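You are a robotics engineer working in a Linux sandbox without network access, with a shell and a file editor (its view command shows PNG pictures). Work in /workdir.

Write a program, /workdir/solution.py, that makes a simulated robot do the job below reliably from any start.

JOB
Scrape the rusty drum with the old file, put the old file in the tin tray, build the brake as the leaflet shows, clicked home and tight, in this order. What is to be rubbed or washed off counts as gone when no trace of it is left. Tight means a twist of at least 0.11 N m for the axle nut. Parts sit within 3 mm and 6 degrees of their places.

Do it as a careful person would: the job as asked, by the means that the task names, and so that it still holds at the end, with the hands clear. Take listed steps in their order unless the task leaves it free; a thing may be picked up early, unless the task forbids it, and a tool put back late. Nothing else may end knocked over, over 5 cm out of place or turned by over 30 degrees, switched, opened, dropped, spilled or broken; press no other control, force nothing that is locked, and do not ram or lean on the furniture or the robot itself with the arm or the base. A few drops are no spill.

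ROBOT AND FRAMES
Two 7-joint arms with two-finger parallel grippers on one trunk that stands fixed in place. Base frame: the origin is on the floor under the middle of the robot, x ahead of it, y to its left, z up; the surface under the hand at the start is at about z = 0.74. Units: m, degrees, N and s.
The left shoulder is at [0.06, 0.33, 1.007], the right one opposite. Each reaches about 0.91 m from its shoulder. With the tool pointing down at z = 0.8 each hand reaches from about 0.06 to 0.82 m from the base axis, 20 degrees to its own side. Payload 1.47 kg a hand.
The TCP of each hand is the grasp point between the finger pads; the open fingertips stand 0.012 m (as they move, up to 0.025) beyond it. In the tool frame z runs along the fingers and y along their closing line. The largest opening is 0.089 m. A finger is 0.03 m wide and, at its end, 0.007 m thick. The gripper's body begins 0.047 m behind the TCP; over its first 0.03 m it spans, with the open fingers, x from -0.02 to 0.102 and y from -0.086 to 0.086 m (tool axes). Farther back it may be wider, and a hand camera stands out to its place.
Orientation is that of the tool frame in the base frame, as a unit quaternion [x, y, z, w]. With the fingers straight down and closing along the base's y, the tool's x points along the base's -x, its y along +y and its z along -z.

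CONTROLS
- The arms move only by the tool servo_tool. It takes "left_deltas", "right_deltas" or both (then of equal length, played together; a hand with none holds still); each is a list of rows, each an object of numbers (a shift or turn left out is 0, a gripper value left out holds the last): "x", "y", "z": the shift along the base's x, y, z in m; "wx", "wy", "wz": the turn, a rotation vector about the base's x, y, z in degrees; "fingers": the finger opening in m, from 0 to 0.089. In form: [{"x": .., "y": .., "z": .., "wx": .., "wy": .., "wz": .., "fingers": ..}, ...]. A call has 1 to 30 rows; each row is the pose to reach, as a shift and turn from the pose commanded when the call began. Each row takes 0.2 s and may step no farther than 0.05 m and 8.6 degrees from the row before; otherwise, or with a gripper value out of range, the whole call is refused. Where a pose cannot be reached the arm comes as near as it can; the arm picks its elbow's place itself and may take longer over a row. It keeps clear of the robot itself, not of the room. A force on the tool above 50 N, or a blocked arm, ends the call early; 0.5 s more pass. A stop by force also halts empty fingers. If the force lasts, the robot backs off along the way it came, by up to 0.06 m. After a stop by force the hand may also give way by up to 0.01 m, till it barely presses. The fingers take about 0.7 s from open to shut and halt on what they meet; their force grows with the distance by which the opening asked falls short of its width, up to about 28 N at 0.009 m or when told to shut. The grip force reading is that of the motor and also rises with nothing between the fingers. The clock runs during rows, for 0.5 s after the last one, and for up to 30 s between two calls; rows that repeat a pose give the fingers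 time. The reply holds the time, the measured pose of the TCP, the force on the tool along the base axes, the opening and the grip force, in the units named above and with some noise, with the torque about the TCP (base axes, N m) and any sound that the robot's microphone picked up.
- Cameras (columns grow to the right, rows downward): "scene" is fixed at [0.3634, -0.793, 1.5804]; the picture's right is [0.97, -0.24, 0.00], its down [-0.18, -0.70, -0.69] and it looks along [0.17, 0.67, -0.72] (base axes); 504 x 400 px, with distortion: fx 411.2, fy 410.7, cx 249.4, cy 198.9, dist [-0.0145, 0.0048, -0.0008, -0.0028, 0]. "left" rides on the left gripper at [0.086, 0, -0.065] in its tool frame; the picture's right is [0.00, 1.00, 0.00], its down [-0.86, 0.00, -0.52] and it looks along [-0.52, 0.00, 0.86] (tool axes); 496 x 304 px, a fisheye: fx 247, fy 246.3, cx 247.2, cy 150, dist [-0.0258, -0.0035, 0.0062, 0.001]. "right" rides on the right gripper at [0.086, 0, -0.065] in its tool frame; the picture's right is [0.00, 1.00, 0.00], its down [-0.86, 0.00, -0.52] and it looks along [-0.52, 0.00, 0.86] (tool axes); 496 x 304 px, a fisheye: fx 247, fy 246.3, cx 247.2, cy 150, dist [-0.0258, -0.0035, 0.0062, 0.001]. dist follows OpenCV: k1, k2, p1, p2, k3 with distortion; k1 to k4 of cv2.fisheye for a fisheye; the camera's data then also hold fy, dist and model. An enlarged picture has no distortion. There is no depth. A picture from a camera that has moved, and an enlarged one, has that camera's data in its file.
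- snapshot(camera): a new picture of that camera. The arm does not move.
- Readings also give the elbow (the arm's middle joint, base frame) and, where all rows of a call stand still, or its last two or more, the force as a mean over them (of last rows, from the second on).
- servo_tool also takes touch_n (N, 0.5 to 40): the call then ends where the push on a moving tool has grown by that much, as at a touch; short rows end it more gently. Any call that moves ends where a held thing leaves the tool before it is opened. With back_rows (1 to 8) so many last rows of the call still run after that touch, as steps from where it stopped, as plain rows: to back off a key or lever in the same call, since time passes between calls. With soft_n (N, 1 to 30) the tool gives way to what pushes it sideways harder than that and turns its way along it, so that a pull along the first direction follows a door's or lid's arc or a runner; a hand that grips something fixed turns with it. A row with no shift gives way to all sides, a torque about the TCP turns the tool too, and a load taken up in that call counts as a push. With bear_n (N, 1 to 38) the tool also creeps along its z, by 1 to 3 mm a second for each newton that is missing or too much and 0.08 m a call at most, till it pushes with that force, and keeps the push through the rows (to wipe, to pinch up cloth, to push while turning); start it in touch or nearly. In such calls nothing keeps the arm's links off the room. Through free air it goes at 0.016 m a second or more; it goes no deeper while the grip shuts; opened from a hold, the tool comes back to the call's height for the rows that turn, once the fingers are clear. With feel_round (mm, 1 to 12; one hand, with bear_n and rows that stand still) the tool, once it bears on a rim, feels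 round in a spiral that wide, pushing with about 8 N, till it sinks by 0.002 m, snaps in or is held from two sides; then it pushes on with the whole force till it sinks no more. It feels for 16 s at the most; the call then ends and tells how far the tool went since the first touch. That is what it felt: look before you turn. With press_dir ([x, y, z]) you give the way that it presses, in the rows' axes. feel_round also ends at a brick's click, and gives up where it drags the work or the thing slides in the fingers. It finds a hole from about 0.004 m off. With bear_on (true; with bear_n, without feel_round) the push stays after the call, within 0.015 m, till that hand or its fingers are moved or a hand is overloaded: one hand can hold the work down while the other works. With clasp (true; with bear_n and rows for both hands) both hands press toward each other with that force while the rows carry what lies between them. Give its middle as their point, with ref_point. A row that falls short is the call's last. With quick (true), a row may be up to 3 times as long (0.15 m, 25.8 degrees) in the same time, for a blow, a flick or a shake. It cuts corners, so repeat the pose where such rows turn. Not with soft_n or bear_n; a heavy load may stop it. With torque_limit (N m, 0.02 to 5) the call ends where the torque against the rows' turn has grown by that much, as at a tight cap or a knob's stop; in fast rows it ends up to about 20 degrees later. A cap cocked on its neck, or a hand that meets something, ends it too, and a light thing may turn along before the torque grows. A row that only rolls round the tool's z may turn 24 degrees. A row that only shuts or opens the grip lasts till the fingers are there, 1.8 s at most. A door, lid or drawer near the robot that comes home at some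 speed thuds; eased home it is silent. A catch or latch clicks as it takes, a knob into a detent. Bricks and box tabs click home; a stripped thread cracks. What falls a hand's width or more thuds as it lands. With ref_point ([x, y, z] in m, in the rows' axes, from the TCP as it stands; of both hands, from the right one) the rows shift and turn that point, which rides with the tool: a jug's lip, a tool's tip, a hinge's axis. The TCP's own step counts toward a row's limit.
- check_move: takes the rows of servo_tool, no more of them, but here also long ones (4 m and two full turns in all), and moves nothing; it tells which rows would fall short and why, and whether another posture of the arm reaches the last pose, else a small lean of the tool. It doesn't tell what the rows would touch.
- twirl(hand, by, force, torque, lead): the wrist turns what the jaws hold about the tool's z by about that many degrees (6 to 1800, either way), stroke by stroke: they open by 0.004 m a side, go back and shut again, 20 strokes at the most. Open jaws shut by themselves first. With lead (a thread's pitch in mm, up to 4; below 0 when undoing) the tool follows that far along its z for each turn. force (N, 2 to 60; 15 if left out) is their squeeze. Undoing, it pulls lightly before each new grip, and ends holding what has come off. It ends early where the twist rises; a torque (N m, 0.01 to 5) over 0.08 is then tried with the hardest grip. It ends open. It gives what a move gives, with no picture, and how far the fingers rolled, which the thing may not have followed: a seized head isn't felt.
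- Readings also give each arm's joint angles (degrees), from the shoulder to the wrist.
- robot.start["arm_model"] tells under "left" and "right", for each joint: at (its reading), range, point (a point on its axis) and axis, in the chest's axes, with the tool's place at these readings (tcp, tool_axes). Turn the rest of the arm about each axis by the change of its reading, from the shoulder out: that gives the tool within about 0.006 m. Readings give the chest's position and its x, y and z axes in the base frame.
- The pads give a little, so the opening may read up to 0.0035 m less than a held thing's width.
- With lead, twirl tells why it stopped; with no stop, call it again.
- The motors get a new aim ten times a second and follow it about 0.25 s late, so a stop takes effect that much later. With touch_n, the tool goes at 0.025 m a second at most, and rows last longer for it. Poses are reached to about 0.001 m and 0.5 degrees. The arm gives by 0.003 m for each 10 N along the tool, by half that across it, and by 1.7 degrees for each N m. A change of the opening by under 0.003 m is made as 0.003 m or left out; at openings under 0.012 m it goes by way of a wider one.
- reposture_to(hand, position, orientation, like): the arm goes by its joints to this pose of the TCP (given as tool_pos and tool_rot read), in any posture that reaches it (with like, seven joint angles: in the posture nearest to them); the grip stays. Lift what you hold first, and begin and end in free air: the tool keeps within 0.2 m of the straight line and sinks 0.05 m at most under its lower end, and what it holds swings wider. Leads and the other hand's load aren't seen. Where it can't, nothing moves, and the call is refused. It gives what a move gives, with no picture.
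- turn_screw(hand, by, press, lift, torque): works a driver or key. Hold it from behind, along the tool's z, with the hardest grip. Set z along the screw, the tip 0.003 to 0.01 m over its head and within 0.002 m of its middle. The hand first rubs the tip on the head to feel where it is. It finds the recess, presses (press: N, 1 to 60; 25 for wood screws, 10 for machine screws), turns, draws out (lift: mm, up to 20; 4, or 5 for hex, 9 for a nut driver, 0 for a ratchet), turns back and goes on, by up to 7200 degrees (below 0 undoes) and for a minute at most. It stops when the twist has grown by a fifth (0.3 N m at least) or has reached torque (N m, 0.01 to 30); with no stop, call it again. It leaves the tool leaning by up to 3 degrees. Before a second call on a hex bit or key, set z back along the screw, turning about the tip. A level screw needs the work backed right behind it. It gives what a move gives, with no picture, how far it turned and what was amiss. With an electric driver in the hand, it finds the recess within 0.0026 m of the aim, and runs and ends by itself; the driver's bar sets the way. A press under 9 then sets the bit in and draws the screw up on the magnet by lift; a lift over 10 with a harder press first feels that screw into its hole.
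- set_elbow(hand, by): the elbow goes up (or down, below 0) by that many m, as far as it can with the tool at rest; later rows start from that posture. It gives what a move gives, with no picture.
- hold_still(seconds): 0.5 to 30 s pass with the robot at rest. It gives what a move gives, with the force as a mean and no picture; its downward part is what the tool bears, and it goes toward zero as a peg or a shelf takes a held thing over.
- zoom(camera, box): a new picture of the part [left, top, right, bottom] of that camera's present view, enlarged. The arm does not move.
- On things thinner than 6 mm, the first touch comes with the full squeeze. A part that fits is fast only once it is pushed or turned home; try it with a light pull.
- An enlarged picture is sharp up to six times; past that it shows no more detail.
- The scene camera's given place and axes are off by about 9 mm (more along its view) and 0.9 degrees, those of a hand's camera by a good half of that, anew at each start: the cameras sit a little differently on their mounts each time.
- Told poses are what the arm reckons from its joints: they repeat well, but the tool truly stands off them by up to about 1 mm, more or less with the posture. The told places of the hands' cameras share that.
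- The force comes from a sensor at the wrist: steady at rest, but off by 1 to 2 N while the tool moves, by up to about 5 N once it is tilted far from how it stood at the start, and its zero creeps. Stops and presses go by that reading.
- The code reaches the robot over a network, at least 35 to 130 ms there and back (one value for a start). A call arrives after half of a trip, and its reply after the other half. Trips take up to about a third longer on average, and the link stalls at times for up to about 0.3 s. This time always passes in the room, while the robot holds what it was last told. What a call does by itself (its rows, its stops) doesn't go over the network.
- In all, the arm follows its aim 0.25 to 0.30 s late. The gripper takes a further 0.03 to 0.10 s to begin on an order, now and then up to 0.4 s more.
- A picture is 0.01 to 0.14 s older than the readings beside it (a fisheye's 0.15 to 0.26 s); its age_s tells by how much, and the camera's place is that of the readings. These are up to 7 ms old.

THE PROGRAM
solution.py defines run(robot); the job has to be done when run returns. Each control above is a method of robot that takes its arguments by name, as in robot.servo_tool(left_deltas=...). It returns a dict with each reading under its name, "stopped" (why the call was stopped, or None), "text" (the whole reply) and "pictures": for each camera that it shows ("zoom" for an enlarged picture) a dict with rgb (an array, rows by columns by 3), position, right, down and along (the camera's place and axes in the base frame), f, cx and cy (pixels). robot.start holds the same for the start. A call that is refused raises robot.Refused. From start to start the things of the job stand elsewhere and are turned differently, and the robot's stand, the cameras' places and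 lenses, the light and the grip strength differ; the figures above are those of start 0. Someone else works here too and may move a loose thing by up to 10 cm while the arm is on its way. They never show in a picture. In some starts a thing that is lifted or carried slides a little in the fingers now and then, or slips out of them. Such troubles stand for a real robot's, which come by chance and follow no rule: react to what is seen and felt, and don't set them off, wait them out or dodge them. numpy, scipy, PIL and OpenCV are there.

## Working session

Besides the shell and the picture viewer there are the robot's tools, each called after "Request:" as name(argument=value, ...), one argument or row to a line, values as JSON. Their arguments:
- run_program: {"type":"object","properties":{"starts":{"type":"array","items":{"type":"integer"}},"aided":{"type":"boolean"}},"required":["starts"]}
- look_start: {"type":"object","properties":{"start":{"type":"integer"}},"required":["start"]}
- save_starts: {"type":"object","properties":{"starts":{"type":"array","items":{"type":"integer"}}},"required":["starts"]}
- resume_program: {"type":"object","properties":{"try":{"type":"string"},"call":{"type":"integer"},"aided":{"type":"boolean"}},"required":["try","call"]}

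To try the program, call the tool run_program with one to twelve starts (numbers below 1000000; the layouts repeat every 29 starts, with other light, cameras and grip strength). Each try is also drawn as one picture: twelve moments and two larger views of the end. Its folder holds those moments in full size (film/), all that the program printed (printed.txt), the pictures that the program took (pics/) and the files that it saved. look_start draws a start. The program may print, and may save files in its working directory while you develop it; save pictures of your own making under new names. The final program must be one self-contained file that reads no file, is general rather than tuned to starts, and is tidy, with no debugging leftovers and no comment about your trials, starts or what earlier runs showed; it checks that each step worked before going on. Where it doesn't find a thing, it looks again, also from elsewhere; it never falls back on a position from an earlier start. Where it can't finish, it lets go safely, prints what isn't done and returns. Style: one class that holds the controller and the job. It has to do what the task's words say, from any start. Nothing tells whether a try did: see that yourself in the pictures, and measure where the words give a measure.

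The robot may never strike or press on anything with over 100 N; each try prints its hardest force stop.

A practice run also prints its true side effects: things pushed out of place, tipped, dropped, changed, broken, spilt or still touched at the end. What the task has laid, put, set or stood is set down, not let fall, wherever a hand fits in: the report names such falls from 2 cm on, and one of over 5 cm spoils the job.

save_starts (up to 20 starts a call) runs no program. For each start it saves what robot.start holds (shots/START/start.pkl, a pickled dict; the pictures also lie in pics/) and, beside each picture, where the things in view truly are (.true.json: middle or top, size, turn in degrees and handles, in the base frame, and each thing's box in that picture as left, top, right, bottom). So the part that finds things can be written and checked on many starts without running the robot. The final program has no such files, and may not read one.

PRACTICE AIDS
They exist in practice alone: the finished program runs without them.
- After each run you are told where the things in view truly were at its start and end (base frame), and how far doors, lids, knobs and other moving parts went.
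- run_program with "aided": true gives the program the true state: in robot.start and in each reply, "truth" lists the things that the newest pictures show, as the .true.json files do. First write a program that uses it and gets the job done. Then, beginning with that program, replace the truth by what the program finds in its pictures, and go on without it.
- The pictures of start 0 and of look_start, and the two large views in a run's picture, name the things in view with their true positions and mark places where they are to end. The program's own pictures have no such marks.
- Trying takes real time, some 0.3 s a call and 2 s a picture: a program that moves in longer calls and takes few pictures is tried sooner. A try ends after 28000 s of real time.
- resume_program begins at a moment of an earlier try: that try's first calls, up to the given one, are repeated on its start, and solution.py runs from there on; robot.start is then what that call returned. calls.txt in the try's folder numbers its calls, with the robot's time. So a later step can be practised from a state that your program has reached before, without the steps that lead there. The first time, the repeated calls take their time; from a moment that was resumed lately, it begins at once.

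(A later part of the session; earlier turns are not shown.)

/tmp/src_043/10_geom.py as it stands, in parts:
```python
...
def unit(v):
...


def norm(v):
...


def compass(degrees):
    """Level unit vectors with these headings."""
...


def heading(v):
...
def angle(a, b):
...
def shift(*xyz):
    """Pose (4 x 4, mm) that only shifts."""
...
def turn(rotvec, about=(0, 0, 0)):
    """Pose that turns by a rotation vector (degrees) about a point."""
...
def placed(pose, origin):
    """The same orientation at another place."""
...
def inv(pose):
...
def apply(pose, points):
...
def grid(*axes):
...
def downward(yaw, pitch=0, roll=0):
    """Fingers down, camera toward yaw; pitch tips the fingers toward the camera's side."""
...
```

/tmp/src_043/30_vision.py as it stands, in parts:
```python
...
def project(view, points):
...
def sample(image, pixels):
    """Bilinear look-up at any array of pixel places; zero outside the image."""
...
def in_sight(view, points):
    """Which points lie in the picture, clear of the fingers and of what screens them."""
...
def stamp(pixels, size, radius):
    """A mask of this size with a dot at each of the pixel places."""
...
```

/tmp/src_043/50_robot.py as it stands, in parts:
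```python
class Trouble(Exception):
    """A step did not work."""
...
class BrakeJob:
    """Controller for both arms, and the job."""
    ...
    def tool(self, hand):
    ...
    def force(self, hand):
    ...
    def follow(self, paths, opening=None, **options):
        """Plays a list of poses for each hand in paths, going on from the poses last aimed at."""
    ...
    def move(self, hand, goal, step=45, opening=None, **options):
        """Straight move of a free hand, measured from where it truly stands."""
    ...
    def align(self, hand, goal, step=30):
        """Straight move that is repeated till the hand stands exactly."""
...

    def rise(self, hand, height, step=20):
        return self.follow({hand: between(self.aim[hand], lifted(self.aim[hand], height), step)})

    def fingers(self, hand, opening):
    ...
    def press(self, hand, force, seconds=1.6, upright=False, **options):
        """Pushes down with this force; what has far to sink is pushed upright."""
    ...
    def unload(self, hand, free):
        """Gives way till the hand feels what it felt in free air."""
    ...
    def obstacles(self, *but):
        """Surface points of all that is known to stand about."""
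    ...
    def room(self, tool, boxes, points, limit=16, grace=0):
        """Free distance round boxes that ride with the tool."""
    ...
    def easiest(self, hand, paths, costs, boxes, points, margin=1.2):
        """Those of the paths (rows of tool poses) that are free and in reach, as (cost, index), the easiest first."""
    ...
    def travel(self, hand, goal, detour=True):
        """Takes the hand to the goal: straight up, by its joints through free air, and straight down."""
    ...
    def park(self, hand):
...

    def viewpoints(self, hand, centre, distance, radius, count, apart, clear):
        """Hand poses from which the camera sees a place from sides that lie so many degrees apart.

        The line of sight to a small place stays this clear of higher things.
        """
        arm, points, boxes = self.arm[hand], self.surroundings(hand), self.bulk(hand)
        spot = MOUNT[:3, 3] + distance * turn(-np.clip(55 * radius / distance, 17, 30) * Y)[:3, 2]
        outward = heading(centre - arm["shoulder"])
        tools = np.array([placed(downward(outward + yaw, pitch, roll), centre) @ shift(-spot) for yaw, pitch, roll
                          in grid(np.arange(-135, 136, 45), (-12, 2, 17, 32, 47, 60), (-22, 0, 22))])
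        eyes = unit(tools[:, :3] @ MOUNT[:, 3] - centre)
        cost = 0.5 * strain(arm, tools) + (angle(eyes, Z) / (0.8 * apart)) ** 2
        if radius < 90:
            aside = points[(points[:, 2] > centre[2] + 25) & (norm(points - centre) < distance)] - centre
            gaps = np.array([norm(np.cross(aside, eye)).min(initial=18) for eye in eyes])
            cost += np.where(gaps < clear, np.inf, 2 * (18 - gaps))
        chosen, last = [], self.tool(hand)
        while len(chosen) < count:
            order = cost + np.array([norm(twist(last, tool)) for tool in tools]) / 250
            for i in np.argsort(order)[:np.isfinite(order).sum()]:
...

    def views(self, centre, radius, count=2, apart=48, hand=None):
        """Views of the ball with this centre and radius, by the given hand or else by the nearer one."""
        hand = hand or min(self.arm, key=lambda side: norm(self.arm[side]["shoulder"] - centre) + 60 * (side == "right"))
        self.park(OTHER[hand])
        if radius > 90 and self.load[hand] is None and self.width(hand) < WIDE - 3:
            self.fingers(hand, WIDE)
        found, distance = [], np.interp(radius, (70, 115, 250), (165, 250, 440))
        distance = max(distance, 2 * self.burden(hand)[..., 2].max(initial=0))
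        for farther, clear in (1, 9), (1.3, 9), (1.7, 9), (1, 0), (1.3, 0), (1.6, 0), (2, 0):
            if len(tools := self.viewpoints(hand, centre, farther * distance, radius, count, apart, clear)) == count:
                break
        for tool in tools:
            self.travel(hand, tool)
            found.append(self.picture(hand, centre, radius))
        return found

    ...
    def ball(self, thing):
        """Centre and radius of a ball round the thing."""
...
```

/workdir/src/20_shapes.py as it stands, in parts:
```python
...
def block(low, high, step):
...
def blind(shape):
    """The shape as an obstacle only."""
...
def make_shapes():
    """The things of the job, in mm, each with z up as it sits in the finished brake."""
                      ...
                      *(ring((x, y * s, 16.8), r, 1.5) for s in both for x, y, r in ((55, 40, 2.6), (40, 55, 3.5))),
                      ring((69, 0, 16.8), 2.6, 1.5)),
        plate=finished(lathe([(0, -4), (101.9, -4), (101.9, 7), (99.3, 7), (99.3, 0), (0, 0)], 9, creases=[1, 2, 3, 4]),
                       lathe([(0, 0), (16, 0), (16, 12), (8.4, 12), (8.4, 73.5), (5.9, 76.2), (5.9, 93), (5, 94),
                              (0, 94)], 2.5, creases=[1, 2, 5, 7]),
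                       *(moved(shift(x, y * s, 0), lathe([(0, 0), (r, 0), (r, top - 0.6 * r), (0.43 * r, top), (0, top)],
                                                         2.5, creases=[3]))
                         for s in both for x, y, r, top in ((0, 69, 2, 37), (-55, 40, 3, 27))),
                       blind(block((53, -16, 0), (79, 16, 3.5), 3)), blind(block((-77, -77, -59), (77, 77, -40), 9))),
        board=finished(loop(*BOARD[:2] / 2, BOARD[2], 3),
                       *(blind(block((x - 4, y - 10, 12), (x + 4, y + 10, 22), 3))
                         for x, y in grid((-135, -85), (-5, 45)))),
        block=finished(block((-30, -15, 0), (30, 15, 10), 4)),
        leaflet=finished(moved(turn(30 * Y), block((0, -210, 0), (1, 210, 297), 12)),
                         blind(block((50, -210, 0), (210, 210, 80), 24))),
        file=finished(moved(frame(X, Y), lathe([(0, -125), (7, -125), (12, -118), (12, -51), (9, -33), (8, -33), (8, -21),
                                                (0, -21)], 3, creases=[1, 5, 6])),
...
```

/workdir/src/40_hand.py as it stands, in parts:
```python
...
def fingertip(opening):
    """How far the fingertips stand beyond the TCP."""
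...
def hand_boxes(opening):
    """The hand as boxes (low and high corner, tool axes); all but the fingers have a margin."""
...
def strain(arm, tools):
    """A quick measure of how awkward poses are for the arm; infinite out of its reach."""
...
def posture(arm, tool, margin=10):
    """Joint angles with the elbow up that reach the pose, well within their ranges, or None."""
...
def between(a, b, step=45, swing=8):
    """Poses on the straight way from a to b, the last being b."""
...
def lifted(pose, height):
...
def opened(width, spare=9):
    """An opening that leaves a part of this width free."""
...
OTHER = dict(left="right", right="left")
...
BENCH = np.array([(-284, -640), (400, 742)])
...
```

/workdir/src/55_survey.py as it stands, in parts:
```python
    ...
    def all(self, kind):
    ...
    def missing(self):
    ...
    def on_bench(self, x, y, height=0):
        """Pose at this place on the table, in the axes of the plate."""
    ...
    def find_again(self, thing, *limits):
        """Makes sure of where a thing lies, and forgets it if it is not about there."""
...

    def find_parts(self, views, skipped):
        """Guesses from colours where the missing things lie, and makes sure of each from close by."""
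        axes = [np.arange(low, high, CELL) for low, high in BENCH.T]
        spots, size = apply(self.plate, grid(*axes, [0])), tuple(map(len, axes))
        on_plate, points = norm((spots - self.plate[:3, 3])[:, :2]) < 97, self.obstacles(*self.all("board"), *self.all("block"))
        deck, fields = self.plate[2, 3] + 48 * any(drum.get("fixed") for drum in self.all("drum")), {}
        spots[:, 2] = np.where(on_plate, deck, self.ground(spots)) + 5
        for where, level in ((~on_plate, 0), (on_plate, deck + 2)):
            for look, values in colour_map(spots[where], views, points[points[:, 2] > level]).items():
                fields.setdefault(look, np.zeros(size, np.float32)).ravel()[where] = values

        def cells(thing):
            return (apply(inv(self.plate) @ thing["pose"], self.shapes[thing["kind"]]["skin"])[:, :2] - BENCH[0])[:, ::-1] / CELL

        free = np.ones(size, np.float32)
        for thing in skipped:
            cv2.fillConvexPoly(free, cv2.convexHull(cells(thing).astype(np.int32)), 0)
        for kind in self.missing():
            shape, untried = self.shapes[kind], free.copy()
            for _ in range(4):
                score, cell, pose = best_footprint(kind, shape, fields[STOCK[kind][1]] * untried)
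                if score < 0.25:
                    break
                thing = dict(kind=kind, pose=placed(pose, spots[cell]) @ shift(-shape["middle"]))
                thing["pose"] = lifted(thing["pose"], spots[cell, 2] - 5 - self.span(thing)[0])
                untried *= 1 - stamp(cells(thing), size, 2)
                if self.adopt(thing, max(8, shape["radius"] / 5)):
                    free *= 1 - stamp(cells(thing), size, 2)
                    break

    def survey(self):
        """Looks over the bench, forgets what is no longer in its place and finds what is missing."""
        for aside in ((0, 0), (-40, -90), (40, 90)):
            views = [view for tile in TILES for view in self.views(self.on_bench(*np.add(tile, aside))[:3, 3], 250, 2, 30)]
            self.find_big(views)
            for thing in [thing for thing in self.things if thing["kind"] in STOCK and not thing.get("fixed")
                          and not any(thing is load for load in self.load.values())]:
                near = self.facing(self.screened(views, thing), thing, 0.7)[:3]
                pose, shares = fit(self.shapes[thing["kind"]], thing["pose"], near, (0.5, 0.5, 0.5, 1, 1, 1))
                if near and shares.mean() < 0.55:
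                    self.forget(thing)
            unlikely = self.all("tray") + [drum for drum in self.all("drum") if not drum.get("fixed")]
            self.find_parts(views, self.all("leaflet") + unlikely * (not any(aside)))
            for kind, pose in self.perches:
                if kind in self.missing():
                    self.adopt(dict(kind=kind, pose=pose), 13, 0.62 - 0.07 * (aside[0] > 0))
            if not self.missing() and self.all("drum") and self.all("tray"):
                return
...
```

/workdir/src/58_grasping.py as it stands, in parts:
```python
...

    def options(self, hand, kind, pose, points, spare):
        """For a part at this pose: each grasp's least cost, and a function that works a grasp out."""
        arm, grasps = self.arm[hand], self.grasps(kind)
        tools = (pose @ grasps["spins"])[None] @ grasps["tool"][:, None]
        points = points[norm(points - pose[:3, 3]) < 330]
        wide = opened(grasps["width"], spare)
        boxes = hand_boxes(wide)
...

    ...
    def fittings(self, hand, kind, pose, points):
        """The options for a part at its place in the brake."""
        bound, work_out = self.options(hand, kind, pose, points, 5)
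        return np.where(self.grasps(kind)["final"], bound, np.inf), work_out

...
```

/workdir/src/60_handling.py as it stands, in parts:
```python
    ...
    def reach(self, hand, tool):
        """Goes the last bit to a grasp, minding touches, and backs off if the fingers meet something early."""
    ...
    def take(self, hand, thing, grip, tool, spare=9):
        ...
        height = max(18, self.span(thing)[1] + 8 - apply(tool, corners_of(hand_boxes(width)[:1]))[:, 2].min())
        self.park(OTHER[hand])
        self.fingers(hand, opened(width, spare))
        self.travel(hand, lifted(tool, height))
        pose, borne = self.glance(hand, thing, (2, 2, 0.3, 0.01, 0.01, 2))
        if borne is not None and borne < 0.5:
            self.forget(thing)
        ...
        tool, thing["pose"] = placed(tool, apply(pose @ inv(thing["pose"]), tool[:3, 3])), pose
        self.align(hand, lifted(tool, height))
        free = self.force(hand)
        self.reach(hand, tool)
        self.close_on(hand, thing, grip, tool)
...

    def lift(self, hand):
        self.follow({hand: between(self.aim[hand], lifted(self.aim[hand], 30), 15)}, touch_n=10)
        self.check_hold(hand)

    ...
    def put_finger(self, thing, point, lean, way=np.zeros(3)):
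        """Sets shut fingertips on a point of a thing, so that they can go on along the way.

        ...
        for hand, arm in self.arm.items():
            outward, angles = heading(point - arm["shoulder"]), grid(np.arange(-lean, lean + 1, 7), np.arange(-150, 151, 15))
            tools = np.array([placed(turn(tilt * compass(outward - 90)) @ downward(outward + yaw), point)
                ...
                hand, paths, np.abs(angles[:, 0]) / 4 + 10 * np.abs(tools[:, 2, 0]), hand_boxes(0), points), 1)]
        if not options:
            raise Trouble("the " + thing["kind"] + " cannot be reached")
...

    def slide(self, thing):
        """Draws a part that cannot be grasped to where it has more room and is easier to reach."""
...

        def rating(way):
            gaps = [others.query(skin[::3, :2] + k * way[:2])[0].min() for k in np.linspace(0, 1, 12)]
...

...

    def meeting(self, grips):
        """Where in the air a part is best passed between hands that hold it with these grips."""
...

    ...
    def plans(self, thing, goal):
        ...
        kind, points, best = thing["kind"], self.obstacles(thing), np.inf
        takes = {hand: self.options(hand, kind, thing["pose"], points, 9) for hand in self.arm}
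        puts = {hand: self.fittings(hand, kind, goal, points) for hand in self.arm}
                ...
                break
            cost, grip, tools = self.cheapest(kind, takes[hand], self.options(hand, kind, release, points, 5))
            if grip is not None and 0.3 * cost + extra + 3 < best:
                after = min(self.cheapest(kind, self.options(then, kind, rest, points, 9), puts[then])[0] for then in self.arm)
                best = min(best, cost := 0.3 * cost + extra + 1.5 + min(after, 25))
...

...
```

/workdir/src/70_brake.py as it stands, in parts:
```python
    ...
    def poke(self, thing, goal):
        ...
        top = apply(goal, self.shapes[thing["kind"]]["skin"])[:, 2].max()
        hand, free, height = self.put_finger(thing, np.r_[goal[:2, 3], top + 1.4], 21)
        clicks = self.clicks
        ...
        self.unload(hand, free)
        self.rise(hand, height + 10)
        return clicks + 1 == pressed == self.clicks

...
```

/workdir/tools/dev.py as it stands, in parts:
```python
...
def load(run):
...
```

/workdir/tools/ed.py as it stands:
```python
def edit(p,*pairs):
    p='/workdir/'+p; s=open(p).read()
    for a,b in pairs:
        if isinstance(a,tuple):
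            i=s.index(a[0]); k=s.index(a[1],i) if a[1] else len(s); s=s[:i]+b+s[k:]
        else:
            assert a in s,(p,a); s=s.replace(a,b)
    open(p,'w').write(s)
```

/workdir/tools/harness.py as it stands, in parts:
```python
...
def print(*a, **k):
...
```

View /workdir/view/a.png

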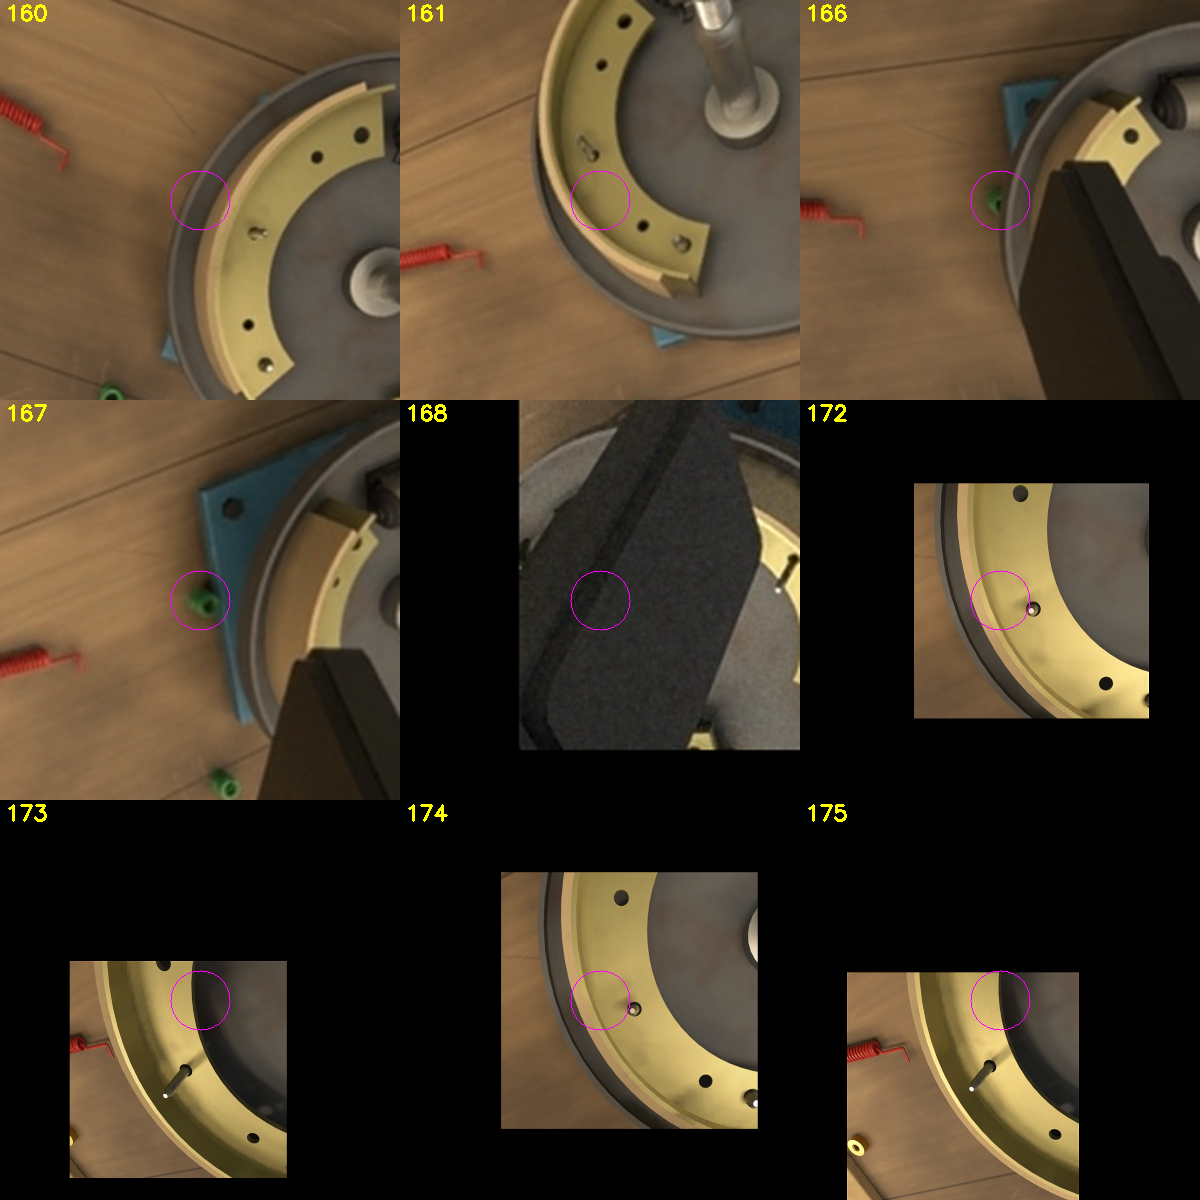

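```bash
cd /workdir; sed -n '/^def colour_map/,/^def /p' src/30_vision.py; sed -n '/^def recognise/,/^def /p' src/30_vision.py; sed -n '/^def make_grasps/,/^[A-Zd]/p' src/40_hand.py; sed -n '/^def downward/,/^def /p;/^def drawn_back/,/^def /p' src/*.py
```

```text
def colour_map(spots, views, screens):
    """How much each spot looks, from all sides, like something odd, green, red, dark or grey."""
    total, count = 0, 0
    for view in views:
        pixels, (red, yellow, bright) = project(view, spots), np.moveaxis(tints(view), -1, 0)
        looks = np.dstack([ramp(norm(np.dstack([red / 0.06, yellow / 0.12, np.minimum(bright, 0) / 0.45])), 0.7, 1.7),
                           ramp(-red, 0.2, 0.4), ramp(red, 0.1, 0.3), ramp(-bright, 0.35, 0.8), ramp(-yellow, 0.1, 0.25)])
        covered = sample(stamp(project(view, screens), red.shape, 5), pixels)
        seen = in_sight(view, spots)[:, None] & (covered == 0)
        total, count = total + seen * np.hstack([sample(looks[..., :4], pixels), sample(looks[..., 4], pixels)]), count + seen
    return dict(zip(("odd", "green", "red", "dark", "grey"), (total / (count + 0.3)).T))


def best_footprint(kind, shape, field):
def recognise(kind, shape, centre, views, span=8, like=None):
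    """The pose and support of a thing whose middle is within span of the centre, and whose turn is like this."""
    poses, steps = attitudes(kind)
    if like is not None and kind in ("shoe", "file"):
        along = int(kind == "shoe")
        poses = [pose for pose in poses if angle(pose[:3, along], like[:3, along]) < (17 if along else 9)]
    slack = np.clip(shape["radius"] / 11, 1.3, 4)
    reach = spaced(-span, span, 1.3 * slack)
    poses = [found for side in (-1, 0, 1) for found in search(
        shape, [placed(pose, centre) @ shift(-shape["middle"]) for pose in poses if round(0.7 * pose[2, 2]) == side],
        grid(reach, reach, reach[1:-1]), views, slack, 3 - abs(side))]
    return sharpen(shape, poses, steps, views, slack)


def locate(shape, pose, views, spans, swing):
def make_grasps(kind, shape):
    """Tool poses in the part's axes that hold it well, with their costs, and its width in the fingers."""
    tools, costs, widths = [], [], []
    reach, slack = dict(spacer=20, cap=18).get(kind, 6), dict(shoe=5).get(kind, 1.6)
    for base, width, contact in pinches(kind):
        tip = fingertip(width)
        contact = np.c_[contact[:, 0], 0 * contact[:, 0], contact[:, 1]]
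        pitches = np.arange(-180, 180, 10) if kind in (*SNAPS, "nut") else \
            np.arange(-50, 51, 10) if kind in LONG else np.arange(-90, 91, 10)
        offsets = (0, -5, 5, -10, 10) if kind not in LONG else (0,)
        depths = spaced(-reach / 2, reach + 4, reach / 4)
        if kind == "spring":
            pitches, depths = (0, -8, 8, -16, 16, -24, 24, -36, 36, -50, 50), (1.6, 2.8, 3.8, 8, 16)
        for pitch, aside, depth in grid(pitches, offsets, depths):
            if kind == "spring":
                depth = (depth - 15 * np.sin(np.radians(abs(pitch)))) / np.cos(np.radians(pitch))
            tool = turn(pitch * Y) @ shift(aside, 0, depth - tip)
            x, _, z = apply(inv(tool), contact).T
            under = (np.abs(x) < 14.3) & (z < tip - 0.7) & (z > tip - 40)
            share = under.mean() * max(1, np.ptp(contact[:, 0]) / 30)
            if share < (0.2 if kind == "spring" else 0.33) or depth > reach + 4:
                continue
            part = apply(inv(base @ tool), shape["skin"])
            if min(box_distance(hand_boxes(width + spare), part - deeper * Z, 1)
                   for spare, deeper in ((slack, 0), (9, 1.5))) < 0.1:
                continue
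            tools.append(base @ tool)
            widths.append(width)
            off_centre = norm(base[:2, 3] - shape["skin"][:, :2].mean(0))
            costs.append(-np.log(min(share, 1)) + (aside / 14) ** 2 + 1 / (2 + tip - z[under].mean())
                         + (off_centre / 45) ** 2)
    tools, widths = np.array(tools), np.array(widths)
    final = dict(nut=(tools[:, 2, 2] < -0.9999) & (norm(tools[:, :2, 3]) < 0.1) & (widths == widths.min()),
                 spring=np.abs(tools[:, 2, 1]) < 0.01).get(kind, widths > 0)
    return dict(tool=tools, cost=np.array(costs), spins=symmetries(kind), final=final,
                width=widths.max(), least=widths.min())


def opened(width, spare=9):
def downward(yaw, pitch=0, roll=0):
    """Fingers down, camera toward yaw; pitch tips the fingers toward the camera's side."""
    return turn(yaw * Z) @ turn(-pitch * Y) @ turn((180 + roll) * X)


# ---------------------------------------------------------------- shapes
# A shape is a dict of lists: "solids" (inside tests), "edges" (point, tangent),
# "walls" (round faces, whose outline depends on the eye) and "skin" (surface points).


def ring(centre, radius, step, span=180):
def drawn_back(tool, distance):
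    return tool @ shift(-distance * Z)


def easiest_pair(ones, others, back, gap):
```

```bash
cd /workdir; sed -n '/^def tints/,/^def /p;/^def stamp/,/^def /p;/^def best_footprint/,/^def /p' src/30_vision.py; cat > m43.py <<'EOF'
exec(open('/workdir/tools/dev.py').read())
import pickle
for run,rng in (('044_start6',[range(160,172),range(176,188),range(192,204)]),):
    d=load(run); V=[e['view'] for e in d['log']]
    j=BrakeJob.__new__(BrakeJob); j.shapes=S; vars(j).update(pickle.loads(d['check'][list(d['check'])[-1]][1])); j.things=d['things']; j.load={}
    pts=j.obstacles(*j.all('board'),*j.all('block'))
    side=np.arange(-70,71,20)
    for name,xy in (('+y',[(s,85) for s in side]),('-y',[(s,-85) for s in side]),('-x',[(-85,s) for s in side]),('+x',[(85,s) for s in side])):
        spots=np.array([j.on_bench(x,y,5)[:3,3] for x,y in xy])
        out=[]
        for r in rng:
            n=0
            for i in r:
                v=V[i]; px=project(v,spots)
                n=n+(in_sight(v,spots)&(sample(stamp(project(v,pts),v['rgb'].shape[:2],5),px)[:,0]==0))
            out.append(n)
        print(name,*out)
EOF
python3 m43.py
```

```text
def tints(view):
    """Redness, yellowness and brightness of each pixel (as logarithms) against its wide surroundings."""
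    if "tints" not in view:
        red, green, blue = np.moveaxis(np.log(cv2.GaussianBlur(view["rgb"].astype(np.float32), (0, 0), 0.8) + 6), -1, 0)
        tint = np.dstack([red - green, (red + green) / 2 - blue, green])
        usual = median_filter(cv2.resize(tint, (62, 62), interpolation=cv2.INTER_AREA), (17, 17, 1), mode="reflect")
        view["tints"] = tint - cv2.resize(usual, tint.shape[1::-1])
    return view["tints"]


def ramp(values, low, high):
def stamp(pixels, size, radius):
    """A mask of this size with a dot at each of the pixel places."""
    mask = np.zeros(np.add(size, 2), np.uint8)
    col, row = np.clip(np.round(pixels) + 1, 0, np.add(size[::-1], 1)).astype(int).T
    mask[row, col] = 1
    return cv2.dilate(mask[1:-1, 1:-1], cv2.getStructuringElement(cv2.MORPH_ELLIPSE, (2 * radius + 1,) * 2))


def colour_map(spots, views, screens):
def best_footprint(kind, shape, field):
    """Where on a map with cells of CELL mm the thing's footprint fits best: score, cell and turn."""
    poses = [pose for pose in attitudes(kind)[0] if abs(pose[2, 1]) < 0.01 and pose[2, 2] > -0.4
             and ((pose[2, 2] > 0.9999) != (kind == "cylinder") or kind == "shoe" and pose[2, 0] < -0.9999)]
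    half, best = int(shape["radius"] / CELL) + 8, (-np.inf, None, None)
    for pose in poses:
        cells = apply(pose, shape["skin"] - shape["middle"])[:, 1::-1] / CELL + half
        inner = cv2.erode(stamp(cells, (2 * half + 1,) * 2, 1), np.ones((2, 2)))
        outer = stamp(cells, inner.shape, 5) - stamp(cells, inner.shape, 2)
        score = cv2.filter2D(field, -1, inner / inner.sum() - 0.7 * outer / outer.sum(), borderType=cv2.BORDER_CONSTANT)
        if score.max() > best[0]:
            best = score.max(), score.argmax(), pose
    return best


def rust_left(shape, pose, views):Traceback (most recent call last):
  File "/workdir/m43.py", line 5, in <module>
    j=BrakeJob.__new__(BrakeJob); j.shapes=S; vars(j).update(pickle.loads(d['check'][list(d['check'])[-1]][1])); j.things=d['things']; j.load={}
                                           ^
NameError: name 'S' is not defined
```

```bash
cd /workdir; sed -i 's/j.shapes=S;/j.shapes=make_shapes();/' m43.py; python3 m43.py
```

```text
+y [2 0 0 0 0 0 1 2] [0 0 0 0 0 0 0 1] [2 0 0 0 0 0 1 1]
-y [1 1 0 1 0 0 0 1] [3 2 0 1 1 0 0 1] [2 1 0 0 0 1 1 1]
-x [2 2 1 0 0 0 1 2] [2 0 0 0 1 1 1 1] [2 1 0 0 0 0 1 1]
+x [2 1 0 0 0 0 1 1] [1 0 0 0 0 0 0 2] [2 2 1 0 0 1 1 2]
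```

```bash
cd /workdir; cp -r src /tmp/src_044; python3 - <<'EOF'
exec(open('/workdir/tools/ed.py').read())
edit('src/55_survey.py',
('''    def find_parts(self, views, skipped):
        """Guesses from colours where the missing things lie, and makes sure of each from close by."""
''','''    def find_parts(self, views, skipped, rim=97):
        """Guesses from colours where the missing things lie, and makes sure of each from close by.

        Within the rim's radius they are sought on the plate, outside it on the bench.
        """
'''),
('[:, :2]) < 97, self.obstacles','[:, :2]) < rim, self.obstacles'))
EOF
cat > m44.py <<'EOF'
exec(open('/workdir/tools/dev.py').read())
import pickle
d=load('044_start6'); V=[e['view'] for e in d['log']]
j=BrakeJob.__new__(BrakeJob); j.shapes=make_shapes(); vars(j).update(pickle.loads(d['check'][list(d['check'])[-1]][1])); j.things=d['things']; j.load={}
def adopt(t,*a): print('adopt?',t['kind'],j.ball(t)[0].round()); return False
j.adopt=adopt
bf=best_footprint
def best_footprint(*a):
    r=bf(*a); print('score',round(float(r[0]),2)); return r
for ids in ([167],[166,167],range(160,172)):
    print(ids); j.find_parts([V[i] for i in ids],j.all('leaflet'),75)
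# foot geometry
v=V[167]; im=v['rgb'].copy()
for h,z in ((75,0),(75,8),(77,20)):
    c=np.array([j.on_bench(a*h,b*h,z)[:3,3] for a,b in ((1,1),(1,-1),(-1,-1),(-1,1))])
    print(h,z,project(v,c).round())
im=cv2.resize(im[230:430,260:460],(1000,1000),interpolation=cv2.INTER_CUBIC)
for (h,z),col in zip(((75,0),(75,8)),((255,0,255),(255,255,0))):
    c=np.array([j.on_bench(a*h,b*h,z)[:3,3] for a,b in ((1,1),(1,-1),(-1,-1),(-1,1))])
    cv2.polylines(im,[((project(v,c)-(260,230)+0.5)*5).astype(np.int32)],True,col,1)
cv2.imwrite('view/a.png',im[...,::-1])
EOF
python3 m44.py
```

```text
[167]
score 0.31
adopt? coil [525. 124. 746.]
score 0.0
[166, 167]
score 0.31
adopt? coil [525. 124. 746.]
score 0.0
range(160, 172)
score 0.31
adopt? coil [525. 124. 746.]
score 0.0
75 0 [[351. 280.]
 [440. 244.]
 [448. 335.]
 [368. 375.]]
75 8 [[355. 282.]
 [444. 245.]
 [452. 337.]
 [371. 378.]]
77 20 [[359. 283.]
 [452. 245.]
 [460. 341.]
 [376. 384.]]
```

View /workdir/view/a.png

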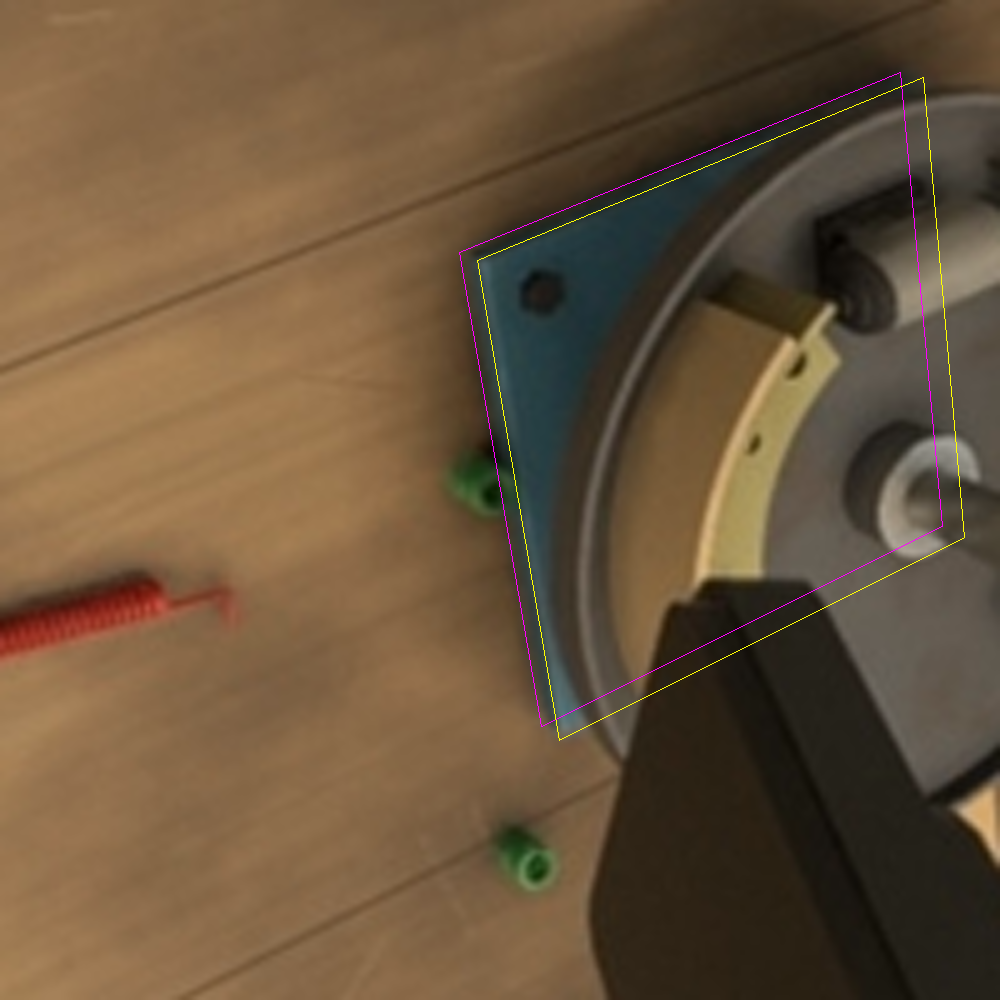

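```bash
cd /workdir; sed -n 164,171p src/20_shapes.py; python3 - <<'EOF'
exec(open('/workdir/tools/ed.py').read())
edit('src/20_shapes.py',
('blind(block((-77, -77, -59), (77, 77, -40), 9))),','''blind(block((-75, -75, -59), (75, 75, -49), 6)),
                       *(blind(block((x - 7, y - 7, -49), (x + 7, y + 7, -42), 7)) for x, y in grid((-60, 60), (-60, 60)))),'''))
edit('src/50_robot.py',
('def viewpoints(self, hand, centre, distance, radius, count, apart, clear):','def viewpoints(self, hand, centre, distance, radius, count, apart, side, clear):'),
('sees a place from sides that lie so many degrees apart.','sees a place from about this side, so many degrees apart.'),
('(angle(eyes, Z) / (0.8 * apart)) ** 2','(angle(eyes, side) / (0.8 * apart)) ** 2'),
('def views(self, centre, radius, count=2, apart=48, hand=None):','def views(self, centre, radius, count=2, apart=48, hand=None, side=Z):'),
('''        hand = hand or min(self.arm, key=lambda side: norm(self.arm[side]["shoulder"] - centre) + 60 * (side == "right"))
''','''        eye = centre + side * [400, 400, 0]
        hand = hand or min(self.arm, key=lambda one: norm(self.arm[one]["shoulder"] - eye) + 60 * (one == "right"))
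'''),
('radius, count, apart, clear)) == count','radius, count, apart, side, clear)) == count'))
edit('src/55_survey.py',
('''            if not self.missing() and self.all("drum")''','''            if self.missing():
                self.look_under(aside[0] / 2)
            if not self.missing() and self.all("drum")'''),
('''    def survey(self):''','''    def look_under(self, bearing):
        """Looks from low all round the plate for things that have rolled under its rim."""
        sides = [unit(Z + compass(bearing + more)) for more in (30, 90, 150, 210, 270, 330)]
        views = [view for side in sides for view in self.views(self.on_bench(0, 0)[:3, 3], 250, 1, 15, side=side)]
        self.find_parts(views, self.all("leaflet"), 75)

    def survey(self):'''))
edit('src/58_grasping.py',
('''    def options(self, hand, kind, pose, points, spare):
        """For a part at this pose: each grasp's least cost, and a function that works a grasp out."""
''','''    def way_out(self, tool, boxes, points):
        """How a hand gets free from this pose, for each mm of height: straight up, or else back along its fingers."""
        for way in (Z, tool[:3, 2] / tool[2, 2]):
            if all(self.room(shift(height * way) @ tool, boxes, points, 1) > 0.8 for height in (0.6, 8, 20, 40)):
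                return way
        return None

    def options(self, hand, kind, pose, points, taking=False):
        """For a part to be put at this pose, or taken from it: each grasp's least cost, and a function that works one out."""
'''),
('opened(grasps["width"], spare)','opened(grasps["width"], 9 if taking else 5)'),
('''                if room > 0.8 and cost < best[0] and np.isfinite(strain(arm, lifted(tool, 25))) \\
                        and all(self.room(lifted(tool, h), boxes, points, 1) > 0.8 for h in (0.6, 8, 20, 40)) \\
                        and posture(arm, tool) is not None:
                    best = cost, tool
''','''                if room < 0.8 or cost >= best[0] or (way := self.way_out(tool, boxes, points)) is None:
                    continue
                cost += 0 if way is Z else 6 if taking else np.inf
                if cost < best[0] and np.isfinite(strain(arm, shift(25 * way) @ tool)) and posture(arm, tool) is not None:
                    best = cost, tool
'''),
('self.options(hand, kind, pose, points, 5)','self.options(hand, kind, pose, points)'))
edit('src/60_handling.py',
('''        self.park(OTHER[hand])
        self.fingers(hand, opened(width, spare))
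        self.travel(hand, lifted(tool, height))
''','''        way = self.way_out(tool, hand_boxes(opened(width, spare)), self.obstacles(thing))
        way = thing["way"] = Z if way is None else way
        self.park(OTHER[hand])
        self.fingers(hand, opened(width, spare))
        self.travel(hand, shift(height * way) @ tool)
'''),
('''        self.align(hand, lifted(tool, height))
        free = self.force(hand)
        self.reach(hand, tool)''','''        self.align(hand, shift(height * way) @ tool)
        free = self.force(hand)
        self.reach(hand, tool)'''),
('between(self.aim[hand], lifted(self.aim[hand], 30), 15)}, touch_n=10)','between(self.aim[hand], shift(30 * self.load[hand]["way"]) @ self.aim[hand], 15)}, touch_n=10)'),
('self.options(hand, kind, thing["pose"], points, 9)','self.options(hand, kind, thing["pose"], points, True)'),
('self.options(hand, kind, release, points, 5)','self.options(hand, kind, release, points)'),
('self.options(then, kind, rest, points, 9)','self.options(then, kind, rest, points, True)'),
(('''            outward, angles = heading(point''','''        if not options:'''),
'''            outward = heading(point - arm["shoulder"])
            angles = grid(np.arange(-lean, lean + 1, 7), (-90, -45, 0, 45), np.arange(-150, 151, 15))
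            tools = np.array([placed(turn(tilt * compass(outward + about)) @ downward(outward + yaw), point)
                              @ shift(0, 0, -fingertip(0)) for tilt, about, yaw in angles])
            paths = [[shift(30 * tool[:3, 2] / tool[2, 2] if lean > 30 else 30 * Z) @ tool, tool, shift(way) @ tool] for tool in tools]
            costs = np.abs(angles[:, 0]) / 4 + 5 * (angles[:, 1] != -90) + 10 * np.abs(tools[:, 2, 0])
            options += [(cost, hand, tools[i]) for cost, i in islice(self.easiest(hand, paths, costs, hand_boxes(0), points), 1)]
'''))
EOF
grep -n "options(\|\.take(\|\.lift(" src/*.py | cut -c1-190; sed -n '/def put_finger/,/def slide/p' src/60_handling.py
```

```text
        plate=finished(lathe([(0, -4), (101.9, -4), (101.9, 7), (99.3, 7), (99.3, 0), (0, 0)], 9, creases=[1, 2, 3, 4]),
                       lathe([(0, 0), (16, 0), (16, 12), (8.4, 12), (8.4, 73.5), (5.9, 76.2), (5.9, 93), (5, 94),
                              (0, 94)], 2.5, creases=[1, 2, 5, 7]),
                       *(moved(shift(x, y * s, 0), lathe([(0, 0), (r, 0), (r, top - 0.6 * r), (0.43 * r, top), (0, top)],
                                                         2.5, creases=[3]))
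                         for s in both for x, y, r, top in ((0, 69, 2, 37), (-55, 40, 3, 27))),
                       blind(block((53, -16, 0), (79, 16, 3.5), 3)), blind(block((-77, -77, -59), (77, 77, -40), 9))),
        board=finished(loop(*BOARD[:2] / 2, BOARD[2], 3),
src/58_grasping.py:10:    def options(self, hand, kind, pose, points, taking=False):
src/58_grasping.py:44:        bound, work_out = self.options(hand, kind, pose, points)
src/60_handling.py:237:        takes = {hand: self.options(hand, kind, thing["pose"], points, True) for hand in self.arm}
src/60_handling.py:250:            cost, grip, tools = self.cheapest(kind, takes[hand], self.options(hand, kind, release, points))
src/60_handling.py:252:                after = min(self.cheapest(kind, self.options(then, kind, rest, points, True), puts[then])[0] for then in self.arm)
src/60_handling.py:273:            self.take(hand, thing, grip, tool)
src/60_handling.py:274:            self.lift(hand)
src/62_scrape.py:12:                gives = self.ranked("file", self.options(hand, "file", file["pose"], self.obstacles(file), 9), 200)
src/62_scrape.py:18:            self.take(hand, file, *give[1:])
src/62_scrape.py:19:            self.lift(hand)
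src/70_brake.py:77:        free = self.take(hand, thing, grip, tools[0], 5)
src/70_brake.py:93:        self.lift(hand)
    def put_finger(self, thing, point, lean, way=np.zeros(3)):
        """Sets shut fingertips on a point of a thing, so that they can go on along the way.

        Gives the hand, the force that it felt in free air and the height from which it came.
        """
        points, options = self.obstacles(thing), []
        for hand, arm in self.arm.items():
            outward = heading(point - arm["shoulder"])
            angles = grid(np.arange(-lean, lean + 1, 7), (-90, -45, 0, 45), np.arange(-150, 151, 15))
            tools = np.array([placed(turn(tilt * compass(outward + about)) @ downward(outward + yaw), point)
                              @ shift(0, 0, -fingertip(0)) for tilt, about, yaw in angles])
            paths = [[shift(30 * tool[:3, 2] / tool[2, 2] if lean > 30 else 30 * Z) @ tool, tool, shift(way) @ tool] for tool in tools]
            costs = np.abs(angles[:, 0]) / 4 + 5 * (angles[:, 1] != -90) + 10 * np.abs(tools[:, 2, 0])
            options += [(cost, hand, tools[i]) for cost, i in islice(self.easiest(hand, paths, costs, hand_boxes(0), points), 1)]
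        if not options:
            raise Trouble("the " + thing["kind"] + " cannot be reached")
        _, hand, tool = min(options, key=lambda option: option[0])
        height = max(10, (points[norm((points - point)[:, :2]) < 12, 2] - point[2]).max(initial=0) + 5)
        self.park(OTHER[hand])
        self.fingers(hand, 0)
        self.travel(hand, lifted(tool, height))
        self.align(hand, lifted(tool, height))
        free = self.force(hand)
        self.move(hand, lifted(tool, -3), touch_n=3)
        return hand, free, height

    def slide(self, thing):
```

```bash
cd /workdir; python3 - <<'EOF'
exec(open('/workdir/tools/ed.py').read())
edit('src/62_scrape.py',('self.obstacles(file), 9), 200)','self.obstacles(file), True), 200)'))
edit('src/50_robot.py',('''    def rise(self, hand, height, step=20):
        return self.follow({hand: between(self.aim[hand], lifted(self.aim[hand], height), step)})
''','''    def rise(self, hand, height, step=20, way=Z, **options):
        return self.follow({hand: between(self.aim[hand], shift(height * way) @ self.aim[hand], step)}, **options)
'''))
edit('src/60_handling.py',
('''        self.follow({hand: between(self.aim[hand], shift(30 * self.load[hand]["way"]) @ self.aim[hand], 15)}, touch_n=10)
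''','''        self.rise(hand, 30, 15, self.load[hand]["way"], touch_n=10)
'''),
(('    def put_finger(','    def slide('),'''    def put_finger(self, thing, point, lean, path=np.zeros(3)):
        """Sets shut fingertips on a point of a thing; if they are to go on along a path, then with their lowest edge.

        Gives the hand, the force that it felt in free air and its way out.
        """
        points, boxes, options = self.obstacles(thing), hand_boxes(0), []
        for hand, arm in self.arm.items():
            outward = heading(point - arm["shoulder"])
            angles = grid(np.arange(-lean, lean + 1, 7), (-90, -45, 0, 45), np.arange(-150, 151, 15))
            tools = np.array([placed(turn(tilt * compass(outward + about)) @ downward(outward + yaw), point)
                              for tilt, about, yaw in angles])
            edges = np.clip(4 * tools[:, 2, :2], -1, 1) * [13, 5] * path.any()
            tools = np.array([tool @ shift(*edge, -fingertip(0)) for tool, edge in zip(tools, edges)])
            costs = np.abs(angles[:, 0]) / 4 + 5 * (angles[:, 1] != -90) + 10 * np.abs(tools[:, 2, 0])
            paths = np.stack([tools, shift(path) @ tools, lifted(tools, 30)], 1)
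            options += islice(((cost, hand, tools[i], way) for cost, i in self.easiest(hand, paths[:, :2], costs, boxes, points)
                               if (way := self.way_out(tools[i], boxes, points)) is not None
                               and posture(arm, shift(30 * way) @ tools[i]) is not None), 1)
        if not options:
            raise Trouble("the " + thing["kind"] + " cannot be reached")
        _, hand, tool, way = min(options, key=lambda option: option[0])
        self.park(OTHER[hand])
        self.fingers(hand, 0)
        self.travel(hand, shift(11 * way) @ tool)
        self.align(hand, shift(11 * way) @ tool)
        free = self.force(hand)
        self.move(hand, shift(-3 * way) @ tool, touch_n=3)
        return hand, free, way

'''),
('''            paths = np.stack([tools, shift(path) @ tools, lifted(tools, 30)], 1)
''','''            paths = np.stack([tools, shift(path) @ tools], 1)
'''),('paths[:, :2], costs','paths, costs'),
(('''        def rating(way):''','''    def meeting('''),'''        def rating(path):
            gaps = [others.query(skin[::3, :2] + k * path[:2])[0].min() for k in np.linspace(0, 1, 12)]
            stretch = min(abs(norm((centre + path - arm["shoulder"])[:2]) - 490) for arm in self.arm.values())
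            inside = apply(inv(self.plate), centre + path)[0] > BENCH[0, 0] + 50
            return (stretch / 130) ** 2 + 60 / (gaps[-1] + 1) + 30 * (min(gaps) < min(gaps[0] - 1, 4)) + 90 * (not inside)

        path = min((length * compass(bearing) for length, bearing in grid((25, 50, 80), np.arange(0, 360, 15))), key=rating)
        hand, free, way = self.put_finger(thing, point, 63, path)
        self.press(hand, 4, 0.8)
        self.follow({hand: between(self.aim[hand], shift(path) @ self.aim[hand], 4)}, bear_n=4, press_dir=[0, 0, -1])
        self.unload(hand, free)
        self.rise(hand, 45, way=way)
        thing["pose"] = shift(path) @ thing["pose"]
        self.find_again(thing, 14)

'''))
edit('src/70_brake.py',('hand, free, height = self.put_finger','hand, free, way = self.put_finger'),('self.rise(hand, height + 10)\n        return clicks','self.rise(hand, 20, way=way)\n        return clicks'))
EOF
grep -n "rise(" src/*.py | cut -c1-150; sed -n 1,60p tools/sim.py | cut -c1-200
```

```text
src/50_robot.py:7:class Surprise(Trouble):
src/50_robot.py:51:            raise Surprise("a thing slipped out of the fingers")
src/50_robot.py:87:                raise Surprise("the hand met something on its way")
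src/50_robot.py:91:    def rise(self, hand, height, step=20, way=Z, **options):
src/50_robot.py:189:            raise Surprise("the hand was stopped on its way")
src/50_robot.py:214:                raise Surprise("the hand was stopped as it rose")
src/50_robot.py:223:                raise Surprise("the hand was stopped as it came down")
src/55_survey.py:97:            raise Surprise("the " + thing["kind"] + " is not where it was")
src/55_survey.py:105:            raise Surprise("the " + kind + " is not where it was")
src/60_handling.py:16:            raise Surprise("the " + self.load[hand]["kind"] + " is not held")
src/60_handling.py:24:            raise Surprise("the fingers met something")
src/60_handling.py:49:            raise Surprise("the " + thing["kind"] + " is not where it was")
src/60_handling.py:58:        self.rise(hand, 30, 15, self.load[hand]["way"], touch_n=10)
src/60_handling.py:85:        self.rise(hand, 45)
src/60_handling.py:176:        self.rise(hand, 45, way=way)
src/62_scrape.py:50:            raise Surprise("the drum is not where it was")
src/62_scrape.py:59:            self.rise(hand, 70)
src/62_scrape.py:60:            raise Surprise("the file does not reach the drum's floor")
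src/62_scrape.py:71:        self.rise(hand, 15)
src/62_scrape.py:114:            self.rise(hand, 150)
src/62_scrape.py:115:            raise Surprise("the file does not go into the tray")
src/62_scrape.py:117:        self.rise(hand, 60)
src/62_scrape.py:121:            raise Surprise("the file does not lie in the tray")
src/66_drum.py:34:        raise Surprise("the drum is not held")
src/66_drum.py:232:            raise Surprise("the drum does not go on")
src/70_brake.py:48:        self.rise(hand, max(height, 30) + 10)
src/70_brake.py:50:            raise Surprise("the " + thing["kind"] + " is stuck on its way")
src/70_brake.py:67:        self.rise(hand, 20, way=way)
src/70_brake.py:91:                self.rise(hand, 40)
src/70_brake.py:114:            raise Surprise("the " + thing["kind"] + " does not go in")
src/70_brake.py:136:        raise Surprise("the " + kind + " is not home")
src/70_brake.py:160:        self.rise(hand, 40)
src/70_brake.py:163:            raise Surprise("the nut is not tight in its place")
src/70_brake.py:177:                self.rise(hand, 50)
"kinematic stand-in for the robot: catches coding and planning errors before a real try"
import sys, os, pickle, numpy as np
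from scipy.spatial.transform import Rotation
g={'__name__':'sol','SIMMED':1}; exec(compile(open('/workdir/solution.py').read(),'/workdir/solution.py','exec'),g); globals().update({k:v for k,v in g.items() if not k.startswith('__')})
class Sim:
    class Refused(Exception): pass
    def __init__(s,n):
        s.start=pickle.load(open(f'/workdir/shots/{n}/start.pkl','rb')); s.st={k:v for k,v in s.start.items() if k not in('pictures','arm_model')}; s.st['text']=''
        sys.path.insert(0,'/workdir/tools'); from truth import truth; s.start['truth']=s.st['truth']=truth(n)
        s.arm={h:make_arm(s.start['arm_model'][h],shift(0,0,1007)) for h in('left','right')}
    def get(s,h):
        T=shift(1000*np.array(s.st[h+'_tool_pos'])); T[:3,:3]=Rotation.from_quat(s.st[h+'_tool_rot']).as_matrix(); return T
    def put(s,h,T):
        s.st[h+'_tool_pos']=(T[:3,3]/1000).tolist(); s.st[h+'_tool_rot']=Rotation.from_matrix(T[:3,:3]).as_quat().tolist(); q=posture(s.arm[h],T,0)
        if q is None: print('SIM: unreachable',h,T[:3,3])
        else: s.st[h+'_joint angles']=q.tolist()
    def servo_tool(s,**kw):
        for h in s.arm:
            rows=kw.get(h+'_deltas')
            if rows:
                assert len(rows)<=30; T=s.get(h); last=T
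                for r in rows:
                    N=placed(turn([r.get(k,0) for k in('wx','wy','wz')])@T,T[:3,3]+1000*np.array([r.get(k,0) for k in 'xyz']))
                    assert norm((N-last)[:3,3])<50 and norm(twist(last,N))<8.6,'row too long'; last=N
                    if 'fingers' in r: s.st[h+'_grip_width']=r['fingers']
                s.put(h,last); s.st['time']+=0.2*len(rows)+0.5
        return dict(s.st)
    def reposture_to(s,hand,position,orientation,like):
        T=shift(1000*np.array(position)); T[:3,:3]=Rotation.from_quat(orientation).as_matrix(); s.put(hand,T); s.st['time']+=3; return dict(s.st)
    def hold_still(s,seconds): s.st['time']+=seconds; return dict(s.st)
    def twirl(s,**kw): return dict(s.st)
    def check_move(s,**kw): return dict(s.st)
    def zoom(s,camera,box): return dict(pictures=dict(zoom=dict(rgb=np.zeros((496,496,3),np.uint8),f=800,cx=248,cy=248)))

N=int(sys.argv[1]) if len(sys.argv)>1 else 0
KIND={'axle nut':'nut','bearing spacer':'spacer','grease cap':'cap','hold-down spring':'coil','new brake shoe':'shoe','return spring':'spring','spring retainer':'retainer','wheel bearing':'bearing','w
PL=pickle.load(open('/workdir/plates.pkl','rb'))
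def find_plate(j):
    rng=np.random.default_rng(N); j.plate=shift(*PL[N][0],800); j.table=740.
    j.things=[dict(kind='plate',pose=j.plate,fixed=True),dict(kind='block',pose=j.on_bench(-196,-59),fixed=True),dict(kind='board',pose=j.on_bench(-20,385),fixed=True),dict(kind='leaflet',pose=j.on_be
    j.board=j.things[2]['pose']
    for t in j.robot.truth:
        k=KIND.get(t['name'])
        if not k: continue
        c=1000*np.array(t.get('centre',t.get('top'))); R=turn(t['yaw']*Z); up=c[2]-j.ground(c[None])[0]
        if k=='drum': R=R@turn(45*Z)@turn(180*X)
        if k in('spring','cylinder'): R=R@turn(90*Z)@turn((rng.choice([90,-90]) if k=='spring' else 0 if up>12.5 and rng.random()<.7 else rng.choice([86,-86,150]))*Y)
        if k in('nut','cap') and 'ODD' in os.environ: R=R@turn(rng.choice([0,180])*X)
        if k=='spacer' and up<15 or k=='coil' and 'ODD' in os.environ and rng.random()<.5 or k=='cap' and up>22: R=R@turn(90*Y)
        sk=apply(R,j.shapes[k]['skin']); lo,hi=j.shapes[k]['skin'].min(0),j.shapes[k]['skin'].max(0)
        p=c-apply(R,(lo+hi)/2); p[2]=(j.ground(c[None])[0] if k not in('file','drum','tray','shoe') else 740)-sk[:,2].min(); j.things.append(dict(kind=k,pose=placed(R,p)))
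    for k in j.missing(): j.things.append(dict(kind=k,pose=j.on_bench(rng.uniform(0,100),rng.uniform(540,600),-j.shapes[k]['skin'][:,2].min())))
BrakeJob.find_plate=find_plate; BrakeJob.survey=lambda j:None
BrakeJob.check_carried=lambda j,d:None
BrakeJob.glance=lambda j,h,t,*a,**k:(t['pose'],0.9)
def examine(j,t,*a):
    n=len(j.views(j.ball(t)[0],max(42,j.ball(t)[1]+14)))
    if n<2: print('SIM: few views',t['kind'],n)
    return True
BrakeJob.examine=examine
```

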